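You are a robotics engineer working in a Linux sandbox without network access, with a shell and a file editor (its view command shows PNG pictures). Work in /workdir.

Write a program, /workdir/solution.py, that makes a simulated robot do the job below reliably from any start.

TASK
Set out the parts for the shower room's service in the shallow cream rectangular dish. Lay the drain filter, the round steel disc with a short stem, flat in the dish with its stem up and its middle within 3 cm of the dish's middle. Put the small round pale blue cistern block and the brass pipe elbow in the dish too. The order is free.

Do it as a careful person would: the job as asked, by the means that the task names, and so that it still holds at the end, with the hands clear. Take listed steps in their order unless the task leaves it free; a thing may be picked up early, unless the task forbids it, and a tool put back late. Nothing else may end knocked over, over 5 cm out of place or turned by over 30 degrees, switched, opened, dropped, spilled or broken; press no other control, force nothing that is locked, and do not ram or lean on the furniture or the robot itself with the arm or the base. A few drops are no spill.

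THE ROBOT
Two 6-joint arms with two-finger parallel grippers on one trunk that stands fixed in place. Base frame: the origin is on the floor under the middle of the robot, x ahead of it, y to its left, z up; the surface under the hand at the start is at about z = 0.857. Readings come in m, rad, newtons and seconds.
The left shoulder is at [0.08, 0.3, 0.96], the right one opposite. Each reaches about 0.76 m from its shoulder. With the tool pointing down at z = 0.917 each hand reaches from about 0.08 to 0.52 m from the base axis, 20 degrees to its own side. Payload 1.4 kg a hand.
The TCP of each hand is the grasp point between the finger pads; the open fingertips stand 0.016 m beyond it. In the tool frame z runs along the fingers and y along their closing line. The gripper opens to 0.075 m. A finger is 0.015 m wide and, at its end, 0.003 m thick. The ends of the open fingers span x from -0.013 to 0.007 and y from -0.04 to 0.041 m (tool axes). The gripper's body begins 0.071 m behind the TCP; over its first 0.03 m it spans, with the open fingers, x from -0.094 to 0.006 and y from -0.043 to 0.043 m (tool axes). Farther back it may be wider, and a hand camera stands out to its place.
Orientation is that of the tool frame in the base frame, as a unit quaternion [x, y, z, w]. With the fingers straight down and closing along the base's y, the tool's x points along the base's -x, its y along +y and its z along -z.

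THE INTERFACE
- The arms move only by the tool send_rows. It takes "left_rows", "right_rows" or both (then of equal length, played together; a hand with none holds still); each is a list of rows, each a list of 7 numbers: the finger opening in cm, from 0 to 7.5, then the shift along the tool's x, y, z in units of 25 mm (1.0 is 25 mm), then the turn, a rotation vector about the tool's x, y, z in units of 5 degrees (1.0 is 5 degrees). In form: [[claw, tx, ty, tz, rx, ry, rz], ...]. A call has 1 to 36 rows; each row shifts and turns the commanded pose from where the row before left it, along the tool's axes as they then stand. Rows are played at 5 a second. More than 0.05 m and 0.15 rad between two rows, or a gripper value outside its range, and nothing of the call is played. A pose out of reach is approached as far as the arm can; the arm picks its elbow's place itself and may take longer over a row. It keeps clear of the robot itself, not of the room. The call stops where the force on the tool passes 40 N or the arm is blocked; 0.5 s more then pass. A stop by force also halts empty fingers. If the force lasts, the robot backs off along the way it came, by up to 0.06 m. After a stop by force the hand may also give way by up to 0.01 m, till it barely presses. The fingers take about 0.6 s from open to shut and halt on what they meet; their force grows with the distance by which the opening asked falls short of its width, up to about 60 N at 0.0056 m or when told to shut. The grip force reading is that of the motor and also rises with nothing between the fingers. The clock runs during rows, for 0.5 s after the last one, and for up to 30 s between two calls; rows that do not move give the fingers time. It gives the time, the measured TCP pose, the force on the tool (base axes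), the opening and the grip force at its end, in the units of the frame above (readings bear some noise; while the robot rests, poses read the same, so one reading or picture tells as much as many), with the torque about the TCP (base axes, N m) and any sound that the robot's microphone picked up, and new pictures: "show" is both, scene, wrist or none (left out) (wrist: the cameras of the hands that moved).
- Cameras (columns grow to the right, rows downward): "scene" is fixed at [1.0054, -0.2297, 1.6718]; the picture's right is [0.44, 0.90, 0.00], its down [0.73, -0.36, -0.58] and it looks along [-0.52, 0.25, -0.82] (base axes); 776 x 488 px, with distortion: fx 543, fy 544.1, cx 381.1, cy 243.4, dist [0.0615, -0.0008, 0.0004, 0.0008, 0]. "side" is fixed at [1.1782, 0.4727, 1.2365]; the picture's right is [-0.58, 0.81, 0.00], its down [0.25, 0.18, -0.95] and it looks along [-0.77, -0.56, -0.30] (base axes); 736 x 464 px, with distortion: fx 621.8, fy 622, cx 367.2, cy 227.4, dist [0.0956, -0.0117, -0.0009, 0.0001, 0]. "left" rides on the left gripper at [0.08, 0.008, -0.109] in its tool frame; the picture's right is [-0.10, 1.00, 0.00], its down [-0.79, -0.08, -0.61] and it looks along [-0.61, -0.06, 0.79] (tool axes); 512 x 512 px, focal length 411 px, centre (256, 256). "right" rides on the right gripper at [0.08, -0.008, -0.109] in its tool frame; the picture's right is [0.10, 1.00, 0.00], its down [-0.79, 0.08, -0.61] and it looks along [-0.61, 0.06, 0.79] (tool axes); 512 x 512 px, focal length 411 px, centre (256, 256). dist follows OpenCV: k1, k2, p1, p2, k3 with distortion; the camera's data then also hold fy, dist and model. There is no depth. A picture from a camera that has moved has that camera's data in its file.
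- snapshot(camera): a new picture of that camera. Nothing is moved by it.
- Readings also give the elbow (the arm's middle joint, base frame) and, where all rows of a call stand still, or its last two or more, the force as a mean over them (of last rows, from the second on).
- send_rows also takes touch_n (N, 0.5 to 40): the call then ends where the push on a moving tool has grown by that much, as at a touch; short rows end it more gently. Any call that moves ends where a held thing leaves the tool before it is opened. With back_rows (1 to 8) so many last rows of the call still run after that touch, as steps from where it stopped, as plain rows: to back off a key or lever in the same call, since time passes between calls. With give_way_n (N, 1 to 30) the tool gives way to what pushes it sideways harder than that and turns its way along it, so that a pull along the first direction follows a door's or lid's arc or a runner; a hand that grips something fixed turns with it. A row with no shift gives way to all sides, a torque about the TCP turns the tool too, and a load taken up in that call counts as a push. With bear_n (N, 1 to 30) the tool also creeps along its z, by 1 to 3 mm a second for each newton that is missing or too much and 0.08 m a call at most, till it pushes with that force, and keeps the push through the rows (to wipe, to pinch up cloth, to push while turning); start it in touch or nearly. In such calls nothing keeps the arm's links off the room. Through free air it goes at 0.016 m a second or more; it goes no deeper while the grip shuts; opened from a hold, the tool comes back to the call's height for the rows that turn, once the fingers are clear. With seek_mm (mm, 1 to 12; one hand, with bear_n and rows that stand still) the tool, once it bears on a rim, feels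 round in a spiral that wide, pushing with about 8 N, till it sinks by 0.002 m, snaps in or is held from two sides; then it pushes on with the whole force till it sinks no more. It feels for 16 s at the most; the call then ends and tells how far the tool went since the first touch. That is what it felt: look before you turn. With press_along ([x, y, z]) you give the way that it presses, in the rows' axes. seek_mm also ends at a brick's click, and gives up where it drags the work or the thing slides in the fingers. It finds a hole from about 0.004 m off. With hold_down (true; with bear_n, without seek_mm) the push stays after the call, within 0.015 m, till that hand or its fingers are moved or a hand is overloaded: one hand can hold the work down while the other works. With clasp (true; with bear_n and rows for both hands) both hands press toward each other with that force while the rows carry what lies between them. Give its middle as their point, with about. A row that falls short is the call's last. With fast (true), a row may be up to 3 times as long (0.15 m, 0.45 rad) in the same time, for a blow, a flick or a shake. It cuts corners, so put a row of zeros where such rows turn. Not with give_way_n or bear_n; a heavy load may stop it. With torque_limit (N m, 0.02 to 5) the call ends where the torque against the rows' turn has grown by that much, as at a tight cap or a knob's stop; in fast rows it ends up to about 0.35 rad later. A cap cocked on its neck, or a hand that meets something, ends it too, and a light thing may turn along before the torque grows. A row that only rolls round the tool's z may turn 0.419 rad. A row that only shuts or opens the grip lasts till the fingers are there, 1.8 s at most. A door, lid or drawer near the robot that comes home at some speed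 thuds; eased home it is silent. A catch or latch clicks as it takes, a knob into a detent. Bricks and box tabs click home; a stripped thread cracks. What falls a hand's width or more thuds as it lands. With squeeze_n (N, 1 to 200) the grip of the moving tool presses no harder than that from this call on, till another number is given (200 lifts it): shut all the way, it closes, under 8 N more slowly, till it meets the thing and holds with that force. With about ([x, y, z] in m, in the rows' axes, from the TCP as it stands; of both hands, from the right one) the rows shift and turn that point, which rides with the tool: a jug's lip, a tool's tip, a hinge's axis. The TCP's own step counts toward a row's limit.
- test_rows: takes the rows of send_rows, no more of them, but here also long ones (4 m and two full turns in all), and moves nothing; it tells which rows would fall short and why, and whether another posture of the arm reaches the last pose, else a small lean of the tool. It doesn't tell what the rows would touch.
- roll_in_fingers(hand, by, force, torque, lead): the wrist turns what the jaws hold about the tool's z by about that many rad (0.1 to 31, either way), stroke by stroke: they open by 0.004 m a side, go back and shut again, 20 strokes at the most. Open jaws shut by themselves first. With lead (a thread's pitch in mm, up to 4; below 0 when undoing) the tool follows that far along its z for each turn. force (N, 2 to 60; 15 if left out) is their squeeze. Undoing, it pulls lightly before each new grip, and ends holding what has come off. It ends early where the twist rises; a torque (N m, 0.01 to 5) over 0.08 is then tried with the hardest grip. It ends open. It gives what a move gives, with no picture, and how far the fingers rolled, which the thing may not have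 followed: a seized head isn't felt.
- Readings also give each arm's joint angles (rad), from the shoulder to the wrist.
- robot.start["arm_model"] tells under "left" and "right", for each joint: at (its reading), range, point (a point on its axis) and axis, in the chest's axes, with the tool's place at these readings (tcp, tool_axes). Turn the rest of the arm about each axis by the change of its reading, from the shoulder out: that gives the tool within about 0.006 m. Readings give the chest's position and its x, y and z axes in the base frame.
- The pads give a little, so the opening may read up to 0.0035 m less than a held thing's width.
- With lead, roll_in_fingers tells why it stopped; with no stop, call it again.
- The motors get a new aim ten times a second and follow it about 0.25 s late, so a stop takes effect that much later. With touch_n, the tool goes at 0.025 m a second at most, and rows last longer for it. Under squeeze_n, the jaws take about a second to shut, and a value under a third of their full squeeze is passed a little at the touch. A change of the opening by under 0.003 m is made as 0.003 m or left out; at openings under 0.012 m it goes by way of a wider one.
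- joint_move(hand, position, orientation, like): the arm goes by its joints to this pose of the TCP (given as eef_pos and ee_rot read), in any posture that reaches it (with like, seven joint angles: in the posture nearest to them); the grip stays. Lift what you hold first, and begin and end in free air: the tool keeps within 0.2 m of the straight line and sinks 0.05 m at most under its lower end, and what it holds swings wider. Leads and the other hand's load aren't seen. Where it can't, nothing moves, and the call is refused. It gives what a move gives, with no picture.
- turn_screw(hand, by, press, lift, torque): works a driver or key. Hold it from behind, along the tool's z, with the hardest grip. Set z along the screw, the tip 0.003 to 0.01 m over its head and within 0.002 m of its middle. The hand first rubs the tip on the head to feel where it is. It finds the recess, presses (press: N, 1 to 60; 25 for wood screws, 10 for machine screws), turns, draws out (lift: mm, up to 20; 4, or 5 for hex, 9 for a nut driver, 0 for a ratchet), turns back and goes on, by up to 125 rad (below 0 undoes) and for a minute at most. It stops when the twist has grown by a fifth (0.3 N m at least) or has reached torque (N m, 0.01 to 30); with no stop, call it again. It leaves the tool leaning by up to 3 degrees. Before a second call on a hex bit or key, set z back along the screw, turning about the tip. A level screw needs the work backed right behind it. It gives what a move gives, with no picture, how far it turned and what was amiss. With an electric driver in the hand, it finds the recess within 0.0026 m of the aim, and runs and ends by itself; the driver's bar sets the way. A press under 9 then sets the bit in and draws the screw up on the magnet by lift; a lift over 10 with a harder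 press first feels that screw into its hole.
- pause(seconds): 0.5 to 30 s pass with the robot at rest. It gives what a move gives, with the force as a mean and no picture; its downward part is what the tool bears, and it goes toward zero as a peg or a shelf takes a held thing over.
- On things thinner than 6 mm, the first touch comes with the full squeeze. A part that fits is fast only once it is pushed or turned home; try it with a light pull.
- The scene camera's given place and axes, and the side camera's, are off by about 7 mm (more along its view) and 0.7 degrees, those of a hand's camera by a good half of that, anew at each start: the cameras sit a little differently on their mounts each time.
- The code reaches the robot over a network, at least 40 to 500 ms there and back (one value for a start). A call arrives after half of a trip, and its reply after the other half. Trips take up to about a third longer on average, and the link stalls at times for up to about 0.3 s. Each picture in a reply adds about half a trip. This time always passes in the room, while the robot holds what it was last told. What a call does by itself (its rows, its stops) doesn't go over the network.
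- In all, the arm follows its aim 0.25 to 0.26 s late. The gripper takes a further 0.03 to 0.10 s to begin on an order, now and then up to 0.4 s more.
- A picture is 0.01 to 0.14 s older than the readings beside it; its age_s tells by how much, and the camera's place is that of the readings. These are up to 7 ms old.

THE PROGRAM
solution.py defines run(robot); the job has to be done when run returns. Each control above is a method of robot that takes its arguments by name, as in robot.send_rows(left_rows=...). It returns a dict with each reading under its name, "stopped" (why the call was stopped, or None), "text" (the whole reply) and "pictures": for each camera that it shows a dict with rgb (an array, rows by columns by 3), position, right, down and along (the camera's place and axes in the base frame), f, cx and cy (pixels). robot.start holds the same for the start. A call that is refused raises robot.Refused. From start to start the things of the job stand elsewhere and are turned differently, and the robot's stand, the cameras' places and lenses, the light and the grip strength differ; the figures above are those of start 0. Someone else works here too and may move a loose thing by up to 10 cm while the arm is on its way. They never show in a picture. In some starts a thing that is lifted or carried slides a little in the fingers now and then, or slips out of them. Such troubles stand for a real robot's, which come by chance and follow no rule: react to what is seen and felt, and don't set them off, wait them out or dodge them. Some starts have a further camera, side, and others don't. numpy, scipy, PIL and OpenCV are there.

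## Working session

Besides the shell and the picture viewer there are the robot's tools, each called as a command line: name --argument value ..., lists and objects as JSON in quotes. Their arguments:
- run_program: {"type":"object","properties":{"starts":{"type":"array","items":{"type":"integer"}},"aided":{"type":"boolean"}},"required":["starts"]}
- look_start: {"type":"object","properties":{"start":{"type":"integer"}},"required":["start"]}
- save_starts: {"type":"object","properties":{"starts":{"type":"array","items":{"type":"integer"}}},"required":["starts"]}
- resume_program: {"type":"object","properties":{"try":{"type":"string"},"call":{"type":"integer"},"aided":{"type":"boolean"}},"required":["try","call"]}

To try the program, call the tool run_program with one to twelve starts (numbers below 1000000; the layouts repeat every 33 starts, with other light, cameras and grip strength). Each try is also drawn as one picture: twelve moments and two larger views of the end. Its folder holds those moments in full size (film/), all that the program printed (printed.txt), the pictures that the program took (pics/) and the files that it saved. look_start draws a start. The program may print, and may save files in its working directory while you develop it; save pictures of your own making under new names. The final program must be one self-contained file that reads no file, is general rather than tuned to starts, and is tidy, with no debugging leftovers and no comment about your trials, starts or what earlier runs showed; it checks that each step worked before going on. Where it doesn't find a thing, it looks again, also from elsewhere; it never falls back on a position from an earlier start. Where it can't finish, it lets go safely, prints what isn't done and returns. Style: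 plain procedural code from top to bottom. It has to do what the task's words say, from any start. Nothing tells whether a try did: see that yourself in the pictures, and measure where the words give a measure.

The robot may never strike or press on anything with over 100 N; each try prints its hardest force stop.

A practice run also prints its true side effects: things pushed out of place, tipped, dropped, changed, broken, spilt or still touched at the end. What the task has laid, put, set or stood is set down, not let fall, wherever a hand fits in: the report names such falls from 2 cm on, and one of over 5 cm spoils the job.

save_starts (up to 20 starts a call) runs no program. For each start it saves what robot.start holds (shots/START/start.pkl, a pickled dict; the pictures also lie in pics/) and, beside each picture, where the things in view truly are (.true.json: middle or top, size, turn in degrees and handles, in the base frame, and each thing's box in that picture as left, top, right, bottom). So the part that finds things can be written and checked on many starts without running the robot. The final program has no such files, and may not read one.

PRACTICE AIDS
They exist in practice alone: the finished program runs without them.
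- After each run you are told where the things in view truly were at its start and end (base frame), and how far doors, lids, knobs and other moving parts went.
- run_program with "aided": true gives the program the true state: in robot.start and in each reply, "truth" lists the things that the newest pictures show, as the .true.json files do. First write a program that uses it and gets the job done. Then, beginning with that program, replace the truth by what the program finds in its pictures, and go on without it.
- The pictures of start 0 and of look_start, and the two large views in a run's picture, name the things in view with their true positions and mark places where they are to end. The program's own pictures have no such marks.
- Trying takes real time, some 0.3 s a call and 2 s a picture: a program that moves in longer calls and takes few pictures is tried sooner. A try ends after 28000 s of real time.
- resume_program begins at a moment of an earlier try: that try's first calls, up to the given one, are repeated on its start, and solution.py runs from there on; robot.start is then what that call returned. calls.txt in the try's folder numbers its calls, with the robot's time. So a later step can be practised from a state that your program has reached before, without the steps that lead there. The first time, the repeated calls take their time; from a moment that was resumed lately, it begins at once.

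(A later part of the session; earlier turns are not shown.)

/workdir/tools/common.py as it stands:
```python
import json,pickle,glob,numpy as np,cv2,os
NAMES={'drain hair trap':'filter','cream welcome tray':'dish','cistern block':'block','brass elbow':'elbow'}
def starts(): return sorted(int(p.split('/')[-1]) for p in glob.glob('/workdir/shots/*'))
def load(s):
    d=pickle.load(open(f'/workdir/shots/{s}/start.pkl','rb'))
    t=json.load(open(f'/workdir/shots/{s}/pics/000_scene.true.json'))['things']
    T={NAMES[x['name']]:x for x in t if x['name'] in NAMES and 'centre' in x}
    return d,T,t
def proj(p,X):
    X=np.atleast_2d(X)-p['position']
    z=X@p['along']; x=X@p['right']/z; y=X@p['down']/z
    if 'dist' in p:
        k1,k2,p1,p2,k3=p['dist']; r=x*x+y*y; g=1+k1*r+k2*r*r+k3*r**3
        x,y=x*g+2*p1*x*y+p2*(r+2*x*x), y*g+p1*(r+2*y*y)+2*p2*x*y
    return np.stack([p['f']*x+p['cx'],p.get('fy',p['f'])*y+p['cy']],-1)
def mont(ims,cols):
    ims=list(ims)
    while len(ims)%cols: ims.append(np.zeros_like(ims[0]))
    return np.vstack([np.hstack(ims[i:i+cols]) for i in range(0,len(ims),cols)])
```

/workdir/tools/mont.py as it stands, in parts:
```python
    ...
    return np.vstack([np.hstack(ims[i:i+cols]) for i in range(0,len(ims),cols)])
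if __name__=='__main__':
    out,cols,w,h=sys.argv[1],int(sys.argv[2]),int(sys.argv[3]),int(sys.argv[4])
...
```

View /workdir/view/a.png

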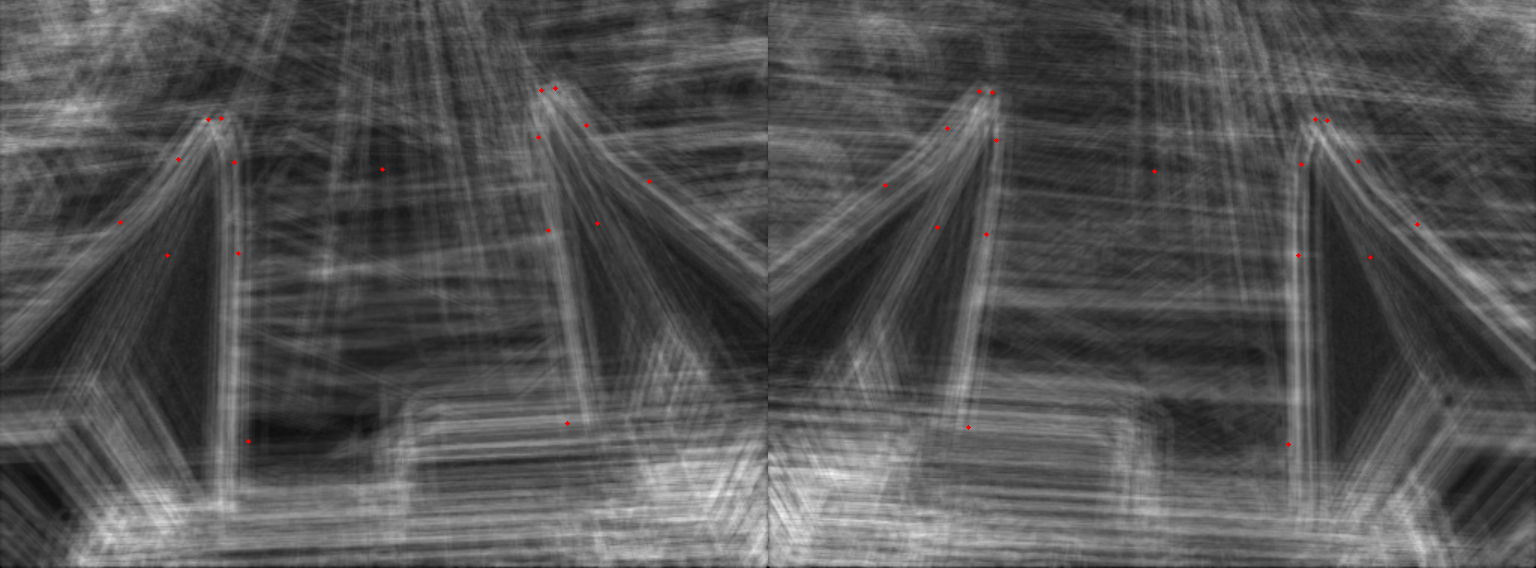

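```bash
cd /workdir && mkdir -p src && cat > src/a_vision.py <<'E'
import cv2
import numpy as np
from scipy.spatial.transform import Rotation

UP = np.array([0.0, 0.0, 1.0])

# ---------------------------------------------------------------- shapes (m)

# The parts are made of cylinders (end, end, radius); their origin is on the surface they lie on.
CYLINDERS = {
    "filter": [((0, 0, 0.0005), (0, 0, 0.002), 0.0366), ((0, 0, 0.010), (0, 0, 0.030), 0.006)],
    "block": [((0, 0, 0), (0, 0, 0.024), 0.017)],
    "elbow": [
        ((-0.012, -0.012, 0.0), (-0.012, -0.012, 0.0225), 0.0105),
        ((-0.012, -0.012, 0.0115), (0.013, -0.012, 0.0115), 0.009),
        ((-0.012, -0.012, 0.0115), (-0.012, 0.013, 0.0115), 0.009),
        ((0.013, -0.012, 0.0115), (0.025, -0.012, 0.0115), 0.0115),
        ((-0.012, 0.013, 0.0115), (-0.012, 0.025, 0.0115), 0.0115),
    ],
}
DISH_HALF = np.array([0.120, 0.075])
DISH_CORNER = 0.014
DISH_FLOOR = 0.0045
RADIUS = {"dish": 0.14, "filter": 0.037, "block": 0.017, "elbow": 0.035}
HEIGHT = {"dish": 0.020, "filter": 0.030, "block": 0.024, "elbow": 0.024}

# A finger's outline as the hand camera sees it (tool axes, y counted from the pad).
FINGER_OUTLINE = np.array([
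    (-0.040, 0.002, -0.018), (-0.022, 0.0005, 0.0), (-0.006, 0.0, 0.016), (0.007, 0.0, 0.016),
    (0.007, 0.002, 0.016), (0.007, 0.005, 0.0), (0.007, 0.008, -0.012), (0.007, 0.012, -0.024),
    (0.007, 0.017, -0.036)])


# ---------------------------------------------------------------- geometry

def unit(v):
    return v / np.maximum(np.linalg.norm(v, axis=-1, keepdims=True), 1e-12)


def turn(rotvec):
    return Rotation.from_rotvec(rotvec).as_matrix()


def turn_between(a, b):
    """Rotation vector, in the axes of a, that leads from orientation a to b."""
    return Rotation.from_matrix(a.T @ b).as_rotvec()


def ring(count):
    angle = (np.arange(count) + 0.5) * 2 * np.pi / count
    return np.c_[np.cos(angle), np.sin(angle), np.zeros(count)]


def along_polyline(corners, step):
    """Evenly spaced points on a polyline, and its direction at each."""
    lengths = np.linalg.norm(np.diff(corners, axis=0), axis=1)
    marks = np.r_[0, np.cumsum(lengths)]
    s = np.arange(step / 2, marks[-1], step)
    piece = np.searchsorted(marks, s) - 1
    direction = unit(np.diff(corners, axis=0))[piece]
    return corners[piece] + (s - marks[piece])[:, None] * direction, direction


def dish_outline(step):
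    corners = ring(24) * DISH_CORNER + np.sign(ring(24)) * np.r_[DISH_HALF - DISH_CORNER, 0]
    return along_polyline(np.r_[corners, corners[:1]], step)


def inside_cylinder(points, cylinder):
    a, b, radius = map(np.array, cylinder)
    s = (points - a) @ unit(b - a)
    off_axis = np.sum((points - a) ** 2, axis=-1) - s ** 2
    return (s > 0) & (s < np.linalg.norm(b - a)) & (off_axis < radius ** 2)


def cylinder_edges(cylinder, eye, step):
    """The rims and flanks of a cylinder that face the eye: points and directions."""
    a, b, radius = map(np.array, cylinder)
    axis = unit(b - a)
    side = unit(np.cross(axis, eye - a))
    front = np.cross(side, axis)
    spokes = ring(int(2 * np.pi * radius / step)) @ np.array([front, side, axis])
    edges = []
    for end, outward in ((a, -axis), (b, axis)):
        rim = end + radius * spokes
        seen = (np.sum((eye - rim) * spokes, axis=1) > 0) | ((eye - end) @ outward > 0)
        edges.append((rim[seen], np.cross(axis, spokes[seen])))
    lean = min(1.0, radius / max((eye - a) @ front, 1e-6))
    for sign in (-1, 1):
        flank = radius * (lean * front + sign * np.sqrt(1 - lean ** 2) * side)
        edges.append(along_polyline(np.array([a, b]) + flank, step))
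    return map(np.vstack, zip(*edges))


def visible_edges(name, eye):
    """Points and directions of the edges of a shape, seen from eye (all in its own frame)."""
    if name == "fingers":
        points, direction = along_polyline(FINGER_OUTLINE + [0, 0.0375, 0], 0.001)
        return np.r_[points, points * [1, -1, 1]], np.r_[direction, direction * [1, -1, 1]]
    if name == "dish":
        points, direction = dish_outline(0.005)
        far_side = np.sum((eye - points) * np.cross(direction, UP), axis=1) < 0
        return points + np.outer(far_side, UP) * HEIGHT["dish"], direction
    edges = []
    for cylinder in CYLINDERS[name]:
        points, direction = cylinder_edges(cylinder, eye, 0.0016)
        rays = points[:, None] + np.arange(0.0005, 0.05, 0.002)[:, None] * unit(eye - points)[:, None]
        seen = np.ones(len(points), bool)
        for other in CYLINDERS[name]:
            if other is not cylinder:
                seen &= ~inside_cylinder(rays, other).any(axis=1)
        edges.append((points[seen], direction[seen]))
    return tuple(map(np.vstack, zip(*edges)))


# ---------------------------------------------------------------- cameras

def camera_of(picture):
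    axes = Rotation.from_matrix(np.array([picture[k] for k in ("right", "down", "along")]).T)
    return {
        "rgb": np.ascontiguousarray(picture["rgb"], np.uint8),
        "pos": np.array(picture["position"], float),
        "rot": axes.as_matrix(),
        "focal": np.array([picture["f"], picture.get("fy", picture["f"])], float),
        "centre": np.array([picture["cx"], picture["cy"]], float),
        "dist": np.array(picture.get("dist", np.zeros(5)), float),
    }


def project(cam, points):
    local = (points - cam["pos"]) @ cam["rot"]
    depth = np.maximum(local[..., 2], 1e-3)
    x, y = np.clip(local[..., 0] / depth, -2, 2), np.clip(local[..., 1] / depth, -2, 2)
    k1, k2, p1, p2, k3 = cam["dist"]
    r = x * x + y * y
    gain = 1 + r * (k1 + r * (k2 + r * k3))
    bent = [x * gain + 2 * p1 * x * y + p2 * (r + 2 * x * x), y * gain + p1 * (r + 2 * y * y) + 2 * p2 * x * y]
    return np.stack(bent, axis=-1) * cam["focal"] + cam["centre"]


def sample(image, pixels, border=cv2.BORDER_REPLICATE):
    """Image values at an array of pixel positions."""
    grid = np.float32(pixels if pixels.ndim == 3 else pixels[None])
    values = cv2.remap(image, grid, None, cv2.INTER_LINEAR, borderMode=border)
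    return values if pixels.ndim == 3 else values[0]


def contrast_image(rgb):
    """Log brightness and two log colour ratios, weighted so that colour edges outweigh shadows."""
    r, g, b = cv2.split(np.log(cv2.GaussianBlur(np.float32(rgb), (0, 0), 0.7) + 25))
    return cv2.merge([(r + g + b) / 3, 3 * (r - g), 2 * ((r + g) / 2 - b)])


def outline_in(cam, name, pos, rot):
    """A shape's visible edge points (own frame), with their pixels and pixel normals."""
    points, direction = visible_edges(name, (cam["pos"] - pos) @ rot)
    pixels = project(cam, pos + points @ rot.T)
    tangent = unit(project(cam, pos + (points + 1e-4 * direction) @ rot.T) - pixels)
    return points, pixels, tangent[:, ::-1] * [1, -1]


def refine(cam, name, pos, rot, loose_pos, loose_rot, reaches):
    """Pull a shape's edges onto the picture's edges, searching so many pixels in each round.

    loose_pos and loose_rot are the expected errors of the given pose, per base axis."""
    def placed(change, points):
        return project(cam, pos + change[:3] + points @ (turn(change[3:]) @ rot).T)

    change = np.zeros(6)
    prior = np.diag(1 / np.r_[loose_pos, loose_rot] ** 2)
    for reach in reaches:
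        points, pixels, normal = outline_in(cam, name, pos + change[:3], turn(change[3:]) @ rot)
        steps = np.arange(-reach - 0.5, reach + 0.6, 0.25)
        lines = pixels[:, None] + steps[:, None] * normal[:, None]
        sideways = (normal[:, ::-1] * [1, -1])[:, None]
        profile = sum(sample(cam["contrast"], lines + k * sideways) for k in (-1, 0, 1)) / 3
        slope = np.linalg.norm(profile[:, 4:] - profile[:, :-4], axis=2)
        best = np.argmax(slope * np.exp(-(steps[2:-2] / reach) ** 2 / 4), axis=1)
        offset, strength = steps[2:-2][best], slope.max(axis=1)
        trust = sample(cam["clear"], pixels, cv2.BORDER_CONSTANT) * strength ** 2 / (strength ** 2 + 0.05 ** 2)
        trust = trust * (np.abs(offset) < reach)
        jacobian = np.array([np.sum((placed(change + 1e-5 * e, points) - pixels) * normal, axis=1)
                             for e in np.eye(6)]).T / 1e-5
        step = np.zeros(6)
        for _ in range(4):
            weight = 0.3 * trust / (1 + ((offset - jacobian @ step) / (0.3 * reach)) ** 2)
            step = np.linalg.solve((jacobian.T * weight) @ jacobian + prior,
                                   (jacobian.T * weight) @ offset - prior @ change)
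        change += step
    cam["dbg"] = (points, offset - jacobian @ step, trust, normal, (jacobian.T * weight) @ jacobian + prior)
    return pos + change[:3], turn(change[3:]) @ rot
E
cat > /tmp/a.py <<'E'
import sys; sys.path[:0]=['/workdir/tools','/workdir/src']
from common import *; from kin import Rot
import a_vision as V
np.set_printoptions(suppress=True,linewidth=200)
C=[]
for s in starts():
    d,_,_=load(s)
    for h in('left','right'):
        c=V.camera_of(d['pictures'][h]); R=Rot.from_quat(d[h+'_ee_rot']).as_matrix(); t=np.array(d[h+'_eef_pos'])
        c['pos']=R.T@(c['pos']-t); c['rot']=R.T@c['rot']; c['contrast']=V.contrast_image(c['rgb']); c['clear']=np.ones((512,512),np.float32); C.append(c)
for it in range(6):
    X=[];A=[];B=[]
    for c in C:
        p,R=V.refine(c,'fingers',np.zeros(3),np.eye(3),[.005]*3,[.007]*3,(20,14,8,5,3,2))
        pts,off,tr,n,_=c['dbg']; c['fit']=(p,R)
        good=np.mean((abs(off)<1)*tr); X.append(np.r_[p*1000,np.degrees(Rot.from_matrix(R).as_rotvec()),good])
        J=np.sum((V.project(c,p+(pts+np.sign(pts[:,1:2])*[0,1e-5,0])@R.T)-V.project(c,p+pts@R.T))*n,1)/1e-5
        marks=np.r_[0,np.cumsum(np.linalg.norm(np.diff(V.FINGER_OUTLINE,axis=0),axis=1))]; s_=np.tile(np.arange(len(pts)//2)*.001+.0005,2)
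        W=np.array([np.interp(s_,marks,e) for e in np.eye(len(marks))]).T
        A.append(W*(J*tr*good)[:,None]);B.append(off*tr*good)
    dy=np.linalg.lstsq(np.vstack(A),np.hstack(B))[0]; V.FINGER_OUTLINE[:,1]+=dy*1.5
    X=np.array(X); print(np.median(X[::2],0).round(2),np.median(X[1::2],0).round(2),X.std(0).round(2),(V.FINGER_OUTLINE[:,1]*1000).round(2))
ims=[]
for c in C[:6]:
    im=cv2.resize(c['rgb'][...,::-1],None,fx=1.5,fy=1.5)
    for u in V.outline_in(c,'fingers',*c['fit'])[1][::2]: cv2.circle(im,tuple(((u+.5)*1.5).astype(int)),1,(0,0,255),-1)
    ims.append(im[250:550])
cv2.imwrite('view/a.png',mont(ims,2))
E
python3 /tmp/a.py
```

```text
[ 0.96 -0.34 -2.56  0.1  -0.3   0.1   0.78] [ 0.17 -0.52 -2.32 -0.13 -0.3  -0.05  0.79] [3.4  2.4  4.24 0.23 0.13 0.16 0.05] [ 2.22  0.59 -0.15 -0.4   2.21  4.91  7.   12.27 17.17]
[ 0.99 -0.28 -2.54  0.12 -0.14  0.18  0.89] [ 0.23 -0.45 -2.23 -0.16 -0.14 -0.14  0.9 ] [3.42 2.39 4.32 0.27 0.14 0.23 0.06] [ 2.19  0.58 -0.11 -0.39  2.08  4.9   7.23 12.22 17.2 ]
[ 0.99 -0.3  -2.51  0.12 -0.13  0.18  0.89] [ 0.22 -0.44 -2.24 -0.16 -0.12 -0.13  0.9 ] [3.43 2.39 4.35 0.27 0.15 0.23 0.06] [ 2.2   0.58 -0.12 -0.4   2.13  4.92  7.19 12.26 17.23]
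[ 0.98 -0.29 -2.54  0.12 -0.13  0.19  0.89] [ 0.21 -0.45 -2.25 -0.16 -0.11 -0.14  0.9 ] [3.43 2.39 4.33 0.27 0.15 0.23 0.06] [ 2.2   0.58 -0.12 -0.41  2.13  4.93  7.22 12.28 17.25]
[ 0.97 -0.3  -2.56  0.12 -0.13  0.19  0.89] [ 0.19 -0.44 -2.26 -0.16 -0.1  -0.13  0.9 ] [3.43 2.39 4.33 0.27 0.15 0.23 0.06] [ 2.2   0.59 -0.12 -0.41  2.15  4.94  7.23 12.3  17.27]
[ 0.96 -0.3  -2.56  0.11 -0.14  0.19  0.89] [ 0.18 -0.44 -2.26 -0.16 -0.1  -0.13  0.9 ] [3.43 2.39 4.33 0.27 0.15 0.23 0.06] [ 2.21  0.59 -0.12 -0.41  2.16  4.95  7.25 12.32 17.29]
```

View /workdir/view/a.png

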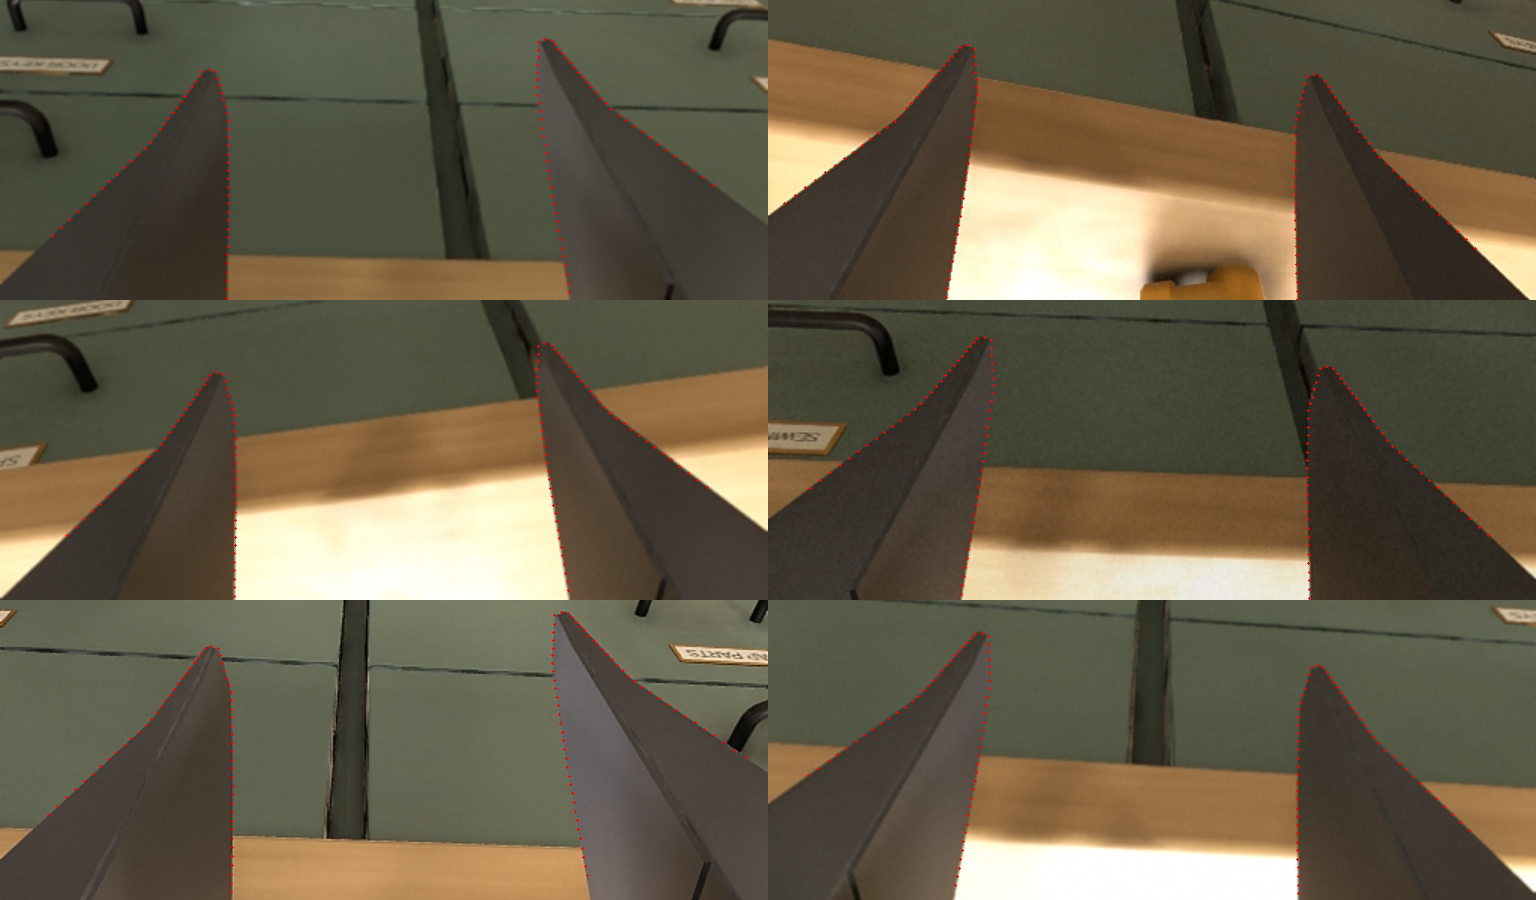

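```bash
cd /workdir && python3 - <<'E'
import re
s=open('src/a_vision.py').read()
a=s.index('FINGER_OUTLINE = '); b=s.index('# ---------------------------------------------------------------- geometry')
s=s[:a]+'''FINGER_OUTLINE = np.array([
    (-0.040, 0.0030, -0.018), (-0.022, 0.0014, 0.0), (-0.006, 0.0006, 0.016), (0.007, 0.0003, 0.016),
    (0.007, 0.0029, 0.016), (0.007, 0.0057, 0.0), (0.007, 0.0080, -0.012), (0.007, 0.0131, -0.024),
    (0.007, 0.0181, -0.036)])


'''+s[b:]
s+='''

def close_up(cam, point, half_width, scale):
    """The picture redrawn as if aimed at point, at scale metres per pixel, with its edge field."""
    along = unit(point - cam["pos"])
    right = unit(np.cross(along, UP))
    focal = np.linalg.norm(point - cam["pos"]) / scale
    half = int(half_width / scale)
    view = {"pos": cam["pos"], "rot": np.c_[right, np.cross(along, right), along],
            "focal": focal, "centre": half, "dist": np.zeros(5)}
    v, u = np.mgrid[-half:half + 1, -half:half + 1] / focal
    pixels = project(cam, cam["pos"] + np.dstack([u, v, np.ones_like(u)]) @ view["rot"].T)
    blur = max(0.3, 0.6 * cam["focal"][0] / focal)
    image = sample(cv2.GaussianBlur(cam["contrast"], (0, 0), blur), pixels)
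    gx, gy = cv2.Sobel(image, -1, 1, 0) / 8, cv2.Sobel(image, -1, 0, 1) / 8
    xx, yy, xy = (gx * gx).sum(axis=2), (gy * gy).sum(axis=2), (gx * gy).sum(axis=2)
    gain = sample(cam["clear"], pixels, cv2.BORDER_CONSTANT) / (xx + yy + 0.05 ** 2)
    view["edges"] = np.dstack([(xx - yy) * gain, 2 * xy * gain])
    return view


def doubled(normal):
    return np.c_[normal[:, 0] ** 2 - normal[:, 1] ** 2, 2 * normal[:, 0] * normal[:, 1]]


def search(cam, name, pos, rots, radius, depths=(1.0,)):
    """The pose within radius of pos, among the given turns and depth ratios, whose edges match best."""
    scale = 0.002 if name == "dish" else 0.0011
    middle = pos + UP * HEIGHT[name] / 2
    view = close_up(cam, middle, radius + (RADIUS[name] + 0.01) / min(depths), scale)
    best = (-np.inf, pos, rots[0])
    for rot in rots:
        _, pixels, normal = outline_in(view, name, middle - rot[:, 2] * HEIGHT[name] / 2, rot)
        for depth in depths:
            cells = np.round((pixels - view["centre"]) / depth).astype(int)
            half = min(np.abs(cells).max(), view["centre"])
            cells = np.clip(cells, -half, half) + half
            pattern = np.zeros((2 * half + 1, 2 * half + 1, 2), np.float32)
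            np.add.at(pattern, (cells[:, 1], cells[:, 0]), doubled(normal) / len(cells))
            _, score, _, corner = cv2.minMaxLoc(cv2.matchTemplate(view["edges"], pattern, cv2.TM_CCORR))
            if score > best[0]:
                local = np.r_[np.add(corner, half - view["centre"]), view["focal"]] * scale * depth
                best = (score, cam["pos"] + view["rot"] @ local - rot[:, 2] * HEIGHT[name] / 2, rot)
    return best
'''
open('src/a_vision.py','w').write(s)
E
cat >> tools/common.py <<'E'
def things(r):
    t=r['truth']; t=t['things'] if isinstance(t,dict) else t
    return t
def T_of(r): return {NAMES[x['name']]:x for x in things(r) if x['name'] in NAMES and 'centre' in x}
def foot(x): return np.r_[x['centre'][:2],x['foot_top_z'][0]+(0.001 if 'elbow' in x['name'] else 0)]
def Rz(deg):
    a=np.radians(deg); return np.array([[np.cos(a),-np.sin(a),0],[np.sin(a),np.cos(a),0],[0,0,1]])
def tile(V,cam,name,pos,rot,txt='',size=200,zoom=1.5,draw=True):
    mid=pos+rot[:,2]*V.HEIGHT[name]/2; u=V.project(cam,mid); w=zoom*max(V.RADIUS[name],.022)*cam['focal'][0]/np.linalg.norm(mid-cam['pos']); k=2*w/size
    im=cv2.warpAffine(cam['rgb'][...,::-1].copy(),np.array([[k,0,u[0]-w],[0,k,u[1]-w]]),(size,size),flags=cv2.WARP_INVERSE_MAP|cv2.INTER_CUBIC)
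    if draw:
      for q in V.outline_in(cam,name,pos,rot)[1]:
        x,y=np.round((q-u+w)/k).astype(int)
        if 0<=x<size and 0<=y<size: im[y,x]=(0,0,255)
    for i,l in enumerate(txt.split('\n')):
        cv2.putText(im,l,(2,11+12*i),0,0.38,(255,255,255),3); cv2.putText(im,l,(2,11+12*i),0,0.38,(160,0,0),1)
    return im
E
cat > /tmp/a.py <<'E'
import sys; sys.path[:0]=['/workdir/tools','/workdir/src']
from common import *; from kin import Rot
import a_vision as V
from scipy.optimize import least_squares
np.set_printoptions(suppress=True,linewidth=200)
V.CYLINDERS['soap']=[((0,0,0.001),(0,0,.017),.025)]; V.RADIUS['soap']=.025; V.HEIGHT['soap']=.018
N=dict(NAMES); N['plain soap round']='soap'; del N['brass elbow']
ims=[]; OUT={}
for run in ['005_start10','005_start0','005_start5','005_start7']:
  L=pickle.load(open(f'runs/{run}/log.pkl','rb'))
  for h in ('left','right'):
    W=[]
    for r in L[1:]:
        if list(r['pictures'])!=[h]: continue
        c=V.camera_of(r['pictures'][h]); R=Rot.from_quat(r[h+'_ee_rot']).as_matrix(); t=np.array(r[h+'_eef_pos'])
        c['contrast']=V.contrast_image(c['rgb']); c['clear']=np.ones((512,512),np.float32)
        pf,Rf=V.refine(c,'fingers',t,R,[.005]*3,[.007]*3,(20,14,8,5,3,2))
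        c['mp']=Rf.T@(c['pos']-pf); c['mR']=Rf.T@c['rot']
        px=V.outline_in(c,'fingers',pf,Rf)[1]
        for half in np.split(px,2): cv2.fillPoly(c['clear'],[np.r_[half,[[half[-1,0],600],[half[0,0],600]]].astype(np.int32)],0)
        c['clear'][400:]=0; c['clear']=cv2.erode(c['clear'],np.ones((7,7)))
        W.append([r,c,t,R,[]])
    if not W: continue
    print('mount',np.std([w[1]['mp'] for w in W],0)*1000)
    def setcam(w,x):
        r,c,t,R,_=w; R2=R@V.turn(x[:3]); c['pos']=t+x[3:6]+R2@c['mp']; c['rot']=R2@c['mR']; return c
    x=np.zeros(6)
    def res(x,W):
        out=[]
        for w in W:
            c=setcam(w,x)
            for P,uv,n,tr in w[4]: out.append(np.sum((V.project(c,P)-uv)*n,1)*tr)
        return np.hstack(out)
    for rad in (0.035,0.015):
      for w in W:
        c=setcam(w,x); w[4]=[]
        for o in things(w[0]):
            if o['name'] not in N or 'centre' not in o: continue
            n=N[o['name']]; p=foot(o); Ro=Rz(o['yaw'])
            if V.sample(c['clear'],V.outline_in(c,n,p,Ro)[1],cv2.BORDER_CONSTANT).mean()<(0.45 if n=='dish' else 0.9): continue
            sc,p1,R1=V.search(c,n,p,[Ro],rad,(0.95,1,1.05))
            p2,R2=V.refine(c,n,p1,R1,[.01]*3,[.04]*3,(8,5,3,2) if n=='dish' else (4,3,2))
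            if sc<0.3: continue
            P,uv,nn=V.outline_in(c,n,p2,R2); w[4].append((p+P@Ro.T,uv,nn,V.sample(c['clear'],uv,cv2.BORDER_CONSTANT)))
            if rad<0.02 and n!='soap': ims.append(tile(V,c,n,p2,R2,f'{sc:.2f}',zoom=1.3))
      s=least_squares(res,x,args=([w for w in W if w[4]],),loss='cauchy',f_scale=4,x_scale=[1,1,1,.2,.2,.2]); x=s.x
    print(run,h,np.degrees(s.x[:3]).round(1),(s.x[3:]*1000).round(1),'med res',np.median(abs(s.fun)).round(1)); OUT[run,h]=x
    for w in W:
        if len(w[4])>=4:
            q=least_squares(res,s.x,args=([w],),loss='soft_l1',x_scale=[1,1,1,.2,.2,.2]); print('      ',np.degrees(q.x[:3]).round(1),(q.x[3:]*1000).round(1),np.median(abs(q.fun)).round(1),len(w[4]),w[0][h+'_joint angles'])
cv2.imwrite('view/a.png',mont(ims[::len(ims)//32][:32],8))
E
python3 /tmp/a.py
```

```text
mount [0.1400603  0.20394068 0.08912751]
005_start10 right [-1.3  2.7  1.8] [  3.4  -3.3 -17.5] med res 2.6
       [-0.5  8.4  5.9] [-17.3  17.1  25.2] 0.8 4 [-0.136, -0.218, 0.0, 2.279, 0.367, 1.573, -0.009]
mount [0.15833785 0.17019083 0.10355946]
005_start0 left [-0.7  3.  -1.2] [-13.9   0.3 -13.1] med res 2.3
       [ 2.7  2.  -0.8] [-10.2  17.4 -24.3] 1.7 4 [0.274, 0.293, 0.0, 1.518, 0.834, 1.574, 0.496]
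mount [0.08825504 0.10875513 0.17136241]
005_start0 right [-0.8  0.2 -2.2] [-17.4  -5.7   4.6] med res 1.9
mount [0.07909154 0.10663395 0.22341094]
005_start5 left [-0.6  0.3  3.5] [1.6 4.9 3.9] med res 1.6
mount [0.07616952 0.15993772 0.12031488]
005_start5 right [ 1.   2.5 -0.5] [-2.9 -2.4 -7.8] med res 1.7
mount [0.07814987 0.22817365 0.15359025]
005_start7 left [-1.9 -0.5  0.4] [ 1.3  1.1 -4. ] med res 1.5
       [ 3.4  0.1 -1.9] [-4.2 10.2  2.5] 1.6 4 [0.12, 0.216, 0.0, 1.574, 0.866, 1.627, 0.564]
mount [0.23443748 0.32584267 0.43865321]
005_start7 right [ 0.2  0.8 -1.4] [-2.  -2.8 -1.7] med res 2.0
```

View /workdir/view/a.png

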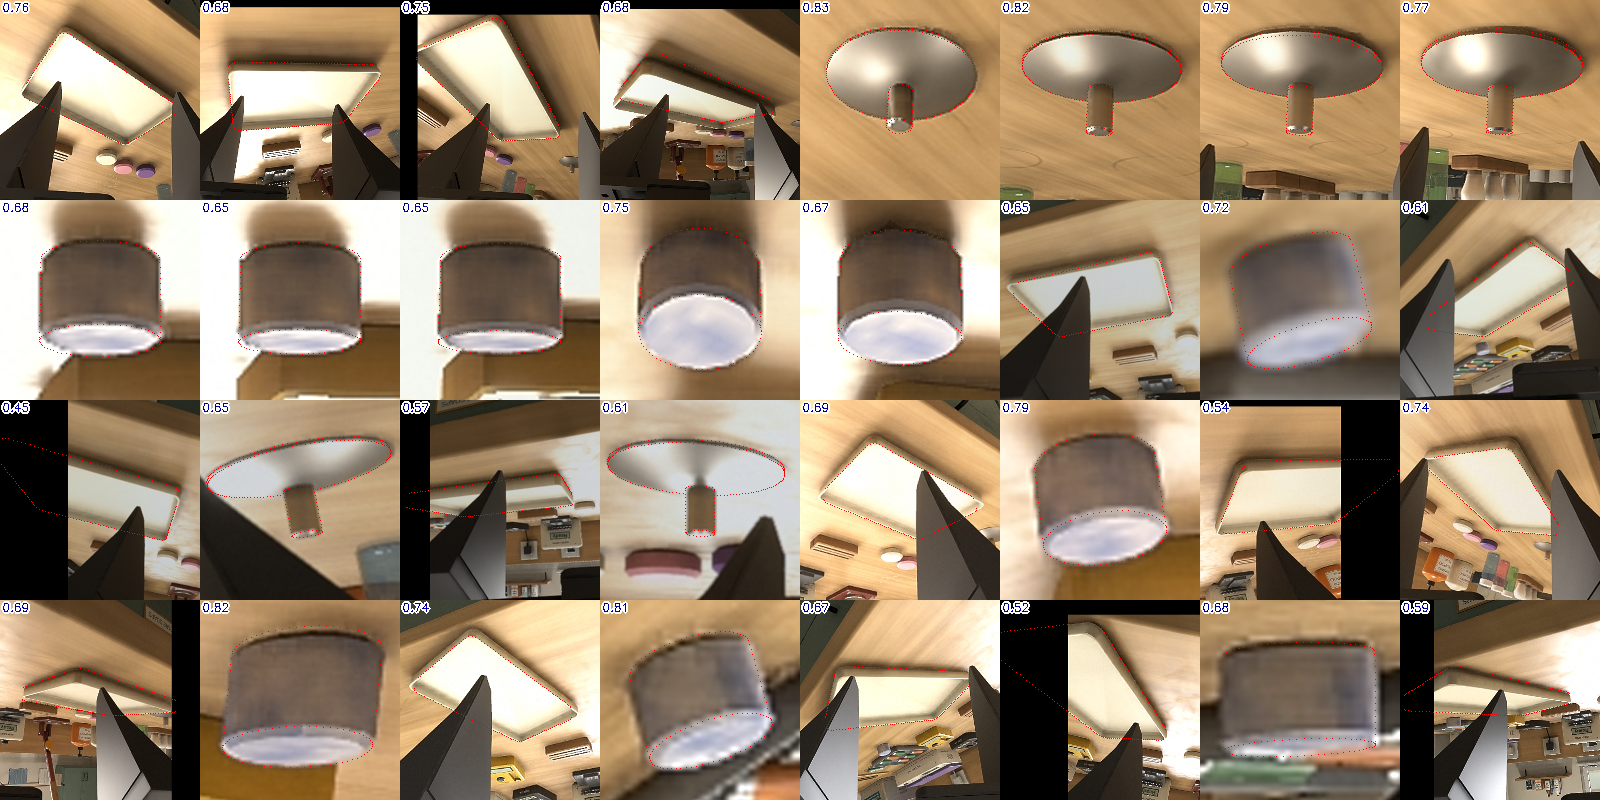

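```bash
cd /workdir && python3 - <<'E'
s=open('src/a_vision.py').read()
s=s.replace('"block": [((0, 0, 0), (0, 0, 0.024), 0.017)]','"block": [((0, 0, 0.0006), (0, 0, 0.0232), 0.0167)]')
s=s.replace('''        return points + np.outer(far_side, UP) * HEIGHT["dish"], direction''','''        foot = points - DISH_TAPER * np.cross(direction, UP)
        return np.where(far_side[:, None], points + UP * HEIGHT["dish"], foot), direction''').replace('DISH_FLOOR =','DISH_TAPER = 0.002\nDISH_FLOOR =')
open('src/a_vision.py','w').write(s)
s=open('/tmp/a.py').read()
s=s.replace("from kin import Rot","from kin import Rot,fk")
a=s.index("    for w in W:\n        if len(w[4])>=4"); b=s.index("cv2.imwrite")
s=s[:a]+'''    m=L[0]['arm_model'][h]
    def res2(x,W,prior=True):
        out=[]
        for r,c,t,R,O in W:
            q=np.array(r[h+'_joint angles']); p0,R0,_,_=fk(m,q); p1,R1,_,_=fk(m,q+np.insert(x[:6],2,0))
            R2=R1@R0.T@R; c['pos']=t+p1-p0+R2@c['mp']; c['rot']=R2@c['mR']
            for P,uv,n,tr in O: out.append(np.sum((V.project(c,P)-uv)*n,1)*tr)
        return np.hstack(out)
    s=least_squares(res2,np.zeros(6),args=([w for w in W if w[4]],),loss='cauchy',f_scale=4)
    print('    joints',np.degrees(s.x).round(1),np.median(abs(s.fun)).round(1))
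'''
open('/tmp/b.py','w').write(s)
E
python3 /tmp/b.py | grep -v mount
```

```text
005_start10 right [-1.3  2.6  1.9] [  5.   -2.7 -18.6] med res 3.0
    joints [-1.   1.7 -2.7  5.2 -1.6  2. ] 3.2
005_start0 left [-0.6  3.1 -1.1] [-13.8   0.7 -12.8] med res 2.3
    joints [0.4 0.7 0.1 2.9 0.6 1.6] 2.1
005_start0 right [-0.8  0.5 -2.5] [-12.4  -3.1   4.5] med res 1.6
    joints [-1.1 -2.   0.6  2.3 -2.3 -3.9] 1.2
005_start5 left [-0.7  0.2  3.4] [5.1 2.7 2.7] med res 1.2
    joints [ 1.6 -0.1  1.  -1.4  2.6 -1.5] 1.1
005_start5 right [ 1.5  2.  -0.1] [-0.7 -0.2 -9.6] med res 2.2
    joints [ 0.  -0.3  1.9 -0.1  1.2 -0.4] 1.8
005_start7 left [-1.9 -0.5  0.5] [ 1.1  1.1 -4.1] med res 1.5
    joints [ 1.  -0.6  1.2 -0.8  2.5  0.5] 1.6
005_start7 right [ 0.3  0.7 -1.2] [-0.7 -1.7 -2.7] med res 2.0
    joints [ 0.4 -0.6  1.2 -0.1  1.  -0.8] 1.3
```

```bash
cd /workdir && cat > src/b_find.py <<'E'
from a_vision import *  #DEV


# ---------------------------------------------------------------- finding things

def yawed(angles, rot=np.eye(3)):
    return turn(np.outer(angles, UP)) @ rot


def table_grid(height):
    x, y = np.mgrid[GRID_LOW[0]:GRID_HIGH[0]:CELL, GRID_LOW[1]:GRID_HIGH[1]:CELL]
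    return np.dstack([x, y, np.full(x.shape, height)])


def ring_mean(image, inner, outer):
    count = int(outer / CELL) + 1
    distance = np.hypot(*np.mgrid[-count:count + 1, -count:count + 1]) * CELL
    kernel = np.float32((distance >= inner) & (distance <= outer))
    return cv2.filter2D(image, -1, kernel / kernel.sum())


def likely_places(cam, name, table_z, count):
    """Places within the arms' range whose colours stand out the way the thing's do."""
    grid = table_grid(table_z + HEIGHT[name] / 3)
    pixels = project(cam, grid)
    bright, _, yellow = cv2.split(sample(cam["contrast"], pixels))
    if name == "dish":
        response = ring_mean(2 * bright - yellow, 0, 0.065)
    else:
        tone = yellow - 0.5 * bright if name == "elbow" else -yellow
        size = RADIUS[name]
        response = ring_mean(tone, 0, 0.7 * size) - ring_mean(tone, size + 0.008, size + 0.018)
    distance = np.min([np.linalg.norm(grid[..., :2] - base[:2], axis=2) for base in SHOULDER.values()], axis=0)
    response[(distance > RANGE) | (sample(cam["clear"], pixels, cv2.BORDER_CONSTANT) < 0.5)] = -np.inf
    places = []
    while len(places) < count and np.isfinite(response.max()):
        row, column = np.unravel_index(np.argmax(response), response.shape)
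        places.append(np.r_[grid[row, column, :2], table_z])
        cv2.circle(response, (int(column), int(row)), int(np.clip(RADIUS[name], 0.03, 0.08) / CELL), -np.inf, -1)
    return places


def silhouette(cam, name, pos, rot):
    mask = np.zeros(cam["clear"].shape, np.uint8)
    if name == "dish":
        pieces = [visible_edges(name, (cam["pos"] - pos) @ rot)[0]]
    else:
        pieces = [next(cylinder_edges(c, (cam["pos"] - pos) @ rot, 0.003)) for c in CYLINDERS[name]]
    for points in pieces:
        pixels = np.round(project(cam, pos + points @ rot.T)).astype(np.int32)
        cv2.fillConvexPoly(mask, cv2.convexHull(pixels), 1)
    return mask


def grown(mask, pixels):
    return cv2.dilate(mask, cv2.getStructuringElement(cv2.MORPH_ELLIPSE, (2 * pixels + 1, 2 * pixels + 1)))


def edge_score(cam, name, pos, rot):
    """How well the unhidden edges of a placed shape lie on the picture's edges: 0 by chance, 1 at best."""
    view = close_up(cam, pos + UP * HEIGHT[name] / 2, 1.3 * RADIUS[name] + 0.015, 0.002 if name == "dish" else 0.0011)
    points, pixels, normal = outline_in(view, name, pos, rot)
    shown = sample(cam["clear"], project(cam, pos + points @ rot.T), cv2.BORDER_CONSTANT).mean()
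    return np.sum(sample(view["edges"], pixels) * doubled(normal)) / len(points) / max(shown, 0.7)
E
python3 - <<'E'
s=open('/workdir/src/a_vision.py').read()
s=s.replace('''# ---------------------------------------------------------------- shapes''','''SHOULDER = {"left": np.array([0.06, 0.3, 0.96]), "right": np.array([0.06, -0.3, 0.96])}
RANGE = 0.86
GRID_LOW, GRID_HIGH, CELL = (-0.3, -1.2), (1.0, 1.2), 0.003

# ---------------------------------------------------------------- shapes''')
open('/workdir/src/a_vision.py','w').write(s)
E
cat > /tmp/a.py <<'E'
import sys,time; sys.path[:0]=['/workdir/tools','/workdir/src']
from common import *
import b_find as V
from multiprocessing import Pool
np.set_printoptions(suppress=True,linewidth=200)
def one(s):
    cv2.setNumThreads(1)
    d,T,t=load(s); out=[]
    c=V.camera_of(d['pictures']['scene']); c['contrast']=V.contrast_image(c['rgb']); c['clear']=np.ones(c['rgb'].shape[:2],np.float32)
    for n in T:
        for k,p in enumerate(V.likely_places(c,n,0.86,4 if n=='dish' else 12)):
            rots=V.yawed(np.radians({'dish':np.arange(0,180,3),'elbow':np.arange(0,360,12)}.get(n,[0])))
            sc,p1,R1=V.search(c,n,p,rots,0.06 if n=='dish' else 0.02,(0.98,1,1.02) if n=='dish' else (1,))
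            p2,R2=V.refine(c,n,p1,R1,[.01,.01,.01 if n=='dish' else .002],[.005,.005,.2],(3,2,1.5))
            sc=V.edge_score(c,n,p2,R2); m=V.silhouette(c,n,p2,R2)
            if m.sum()<20: continue
            i=np.median(c['contrast'][m>0],0); o=np.median(c['contrast'][V.grown(m,7)>V.grown(m,3)],0)
            err=p2-foot(T[n]); ok=np.linalg.norm(err[:2])<0.035
            out.append((s,n,k,ok,sc,i,o,err,(np.degrees(np.arctan2(R2[1,0],R2[0,0]))-T[n]['yaw'])%360,tile(V,c,n,p2,R2,f'{s} {n} {sc:.2f}\n{(i-o).round(2)}',size=160)))
    return out
if __name__=='__main__':
    t=time.time(); O=sum(Pool(2).map(one,starts()),[]); print(time.time()-t); ims=[]
    for n in NAMES.values():
        tr=[max([o for o in O if o[0]==s and o[1]==n and o[3]],key=lambda o:o[4],default=None) for s in starts()]
        print(n,'missing',[s for s,x in zip(starts(),tr) if x is None]); tr=sorted([x for x in tr if x],key=lambda o:o[4])
        fa=sorted([o for o in O if o[1]==n and not o[3]],key=lambda o:-o[4])
        print('  rank',max(o[2] for o in tr),'true',np.round([o[4] for o in tr[:6]],2),np.median([o[4] for o in tr]).round(2),'false',np.round([o[4] for o in fa[:6]],2))
        print('  diff',np.percentile([o[5]-o[6] for o in tr],[0,50,100],axis=0).T.round(2).tolist(),'abs',np.percentile([o[5] for o in tr],[0,50,100],axis=0).T.round(2).tolist())
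        print('  err',(np.std([o[7] for o in tr],0)*1000).round(1))
        if n in('dish','elbow'): print('  yaw',np.sort([o[8] for o in tr]).round())
        ims+=[o[-1] for o in tr[:4]+fa[:6]]
    cv2.imwrite('view/a.png',mont(ims,10))
E
python3 /tmp/a.py
```

```text
104.72569537162781
filter missing []
  rank 9 true [0.59 0.6  0.62 0.64 0.64 0.64] 0.71 false [0.65 0.5  0.49 0.49 0.48 0.48]
  diff [[-0.34, -0.09, 0.1], [-0.41, -0.31, 0.12], [-0.61, -0.51, -0.3]] abs [[4.82, 5.21, 5.54], [-0.21, 0.22, 0.5], [-0.03, 0.31, 0.53]]
  err [ 9.9 12.7  5.9]
dish missing [12, 13, 50]
  rank 3 true [0.7  0.75 0.81 0.85 0.85 0.86] 0.92 false [0.91 0.87 0.86 0.74 0.7  0.69]
  diff [[0.21, 0.38, 0.52], [-0.75, -0.56, -0.39], [-0.89, -0.71, -0.55]] abs [[5.48, 5.6, 5.63], [-0.21, 0.0, 0.15], [-0.07, 0.13, 0.35]]
  err [ 7.9 10.6 11.8]
  yaw [  0.   0.   0.   0.   1.   1.   1.   1.   1.   2.   2. 179. 179. 180. 180. 180. 180. 180. 180. 181. 181. 359. 359. 359. 359. 359. 360. 360. 360. 360. 360. 360. 360. 360. 360. 360. 360.]
block missing [43, 44]
  rank 5 true [0.74 0.74 0.74 0.74 0.75 0.75] 0.81 false [0.81 0.63 0.53 0.51 0.51 0.51]
  diff [[0.05, 0.2, 0.47], [-0.55, -0.45, -0.16], [-0.89, -0.77, -0.58]] abs [[5.29, 5.47, 5.63], [-0.16, 0.08, 0.32], [-0.15, 0.02, 0.24]]
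  err [10.8 11.6  5.8]
elbow missing [13, 15, 19, 49]
  rank 6 true [0.16 0.16 0.16 0.17 0.18 0.18] 0.23 false [0.41 0.41 0.4  0.4  0.35 0.35]
  diff [[-0.44, -0.3, -0.01], [-0.0, 0.04, 0.2], [0.0, 0.22, 0.36]] abs [[4.7, 5.01, 5.38], [0.23, 0.59, 0.86], [0.72, 1.05, 1.28]]
  err [14.4 12.2  8.3]
  yaw [ 14.  28.  40.  51.  57.  58.  83.  86.  89. 103. 150. 170. 171. 172. 173. 174. 178. 179. 181. 182. 183. 183. 184. 186. 190. 191. 191. 193. 193. 235. 251. 297. 298. 301. 303. 316.]
```

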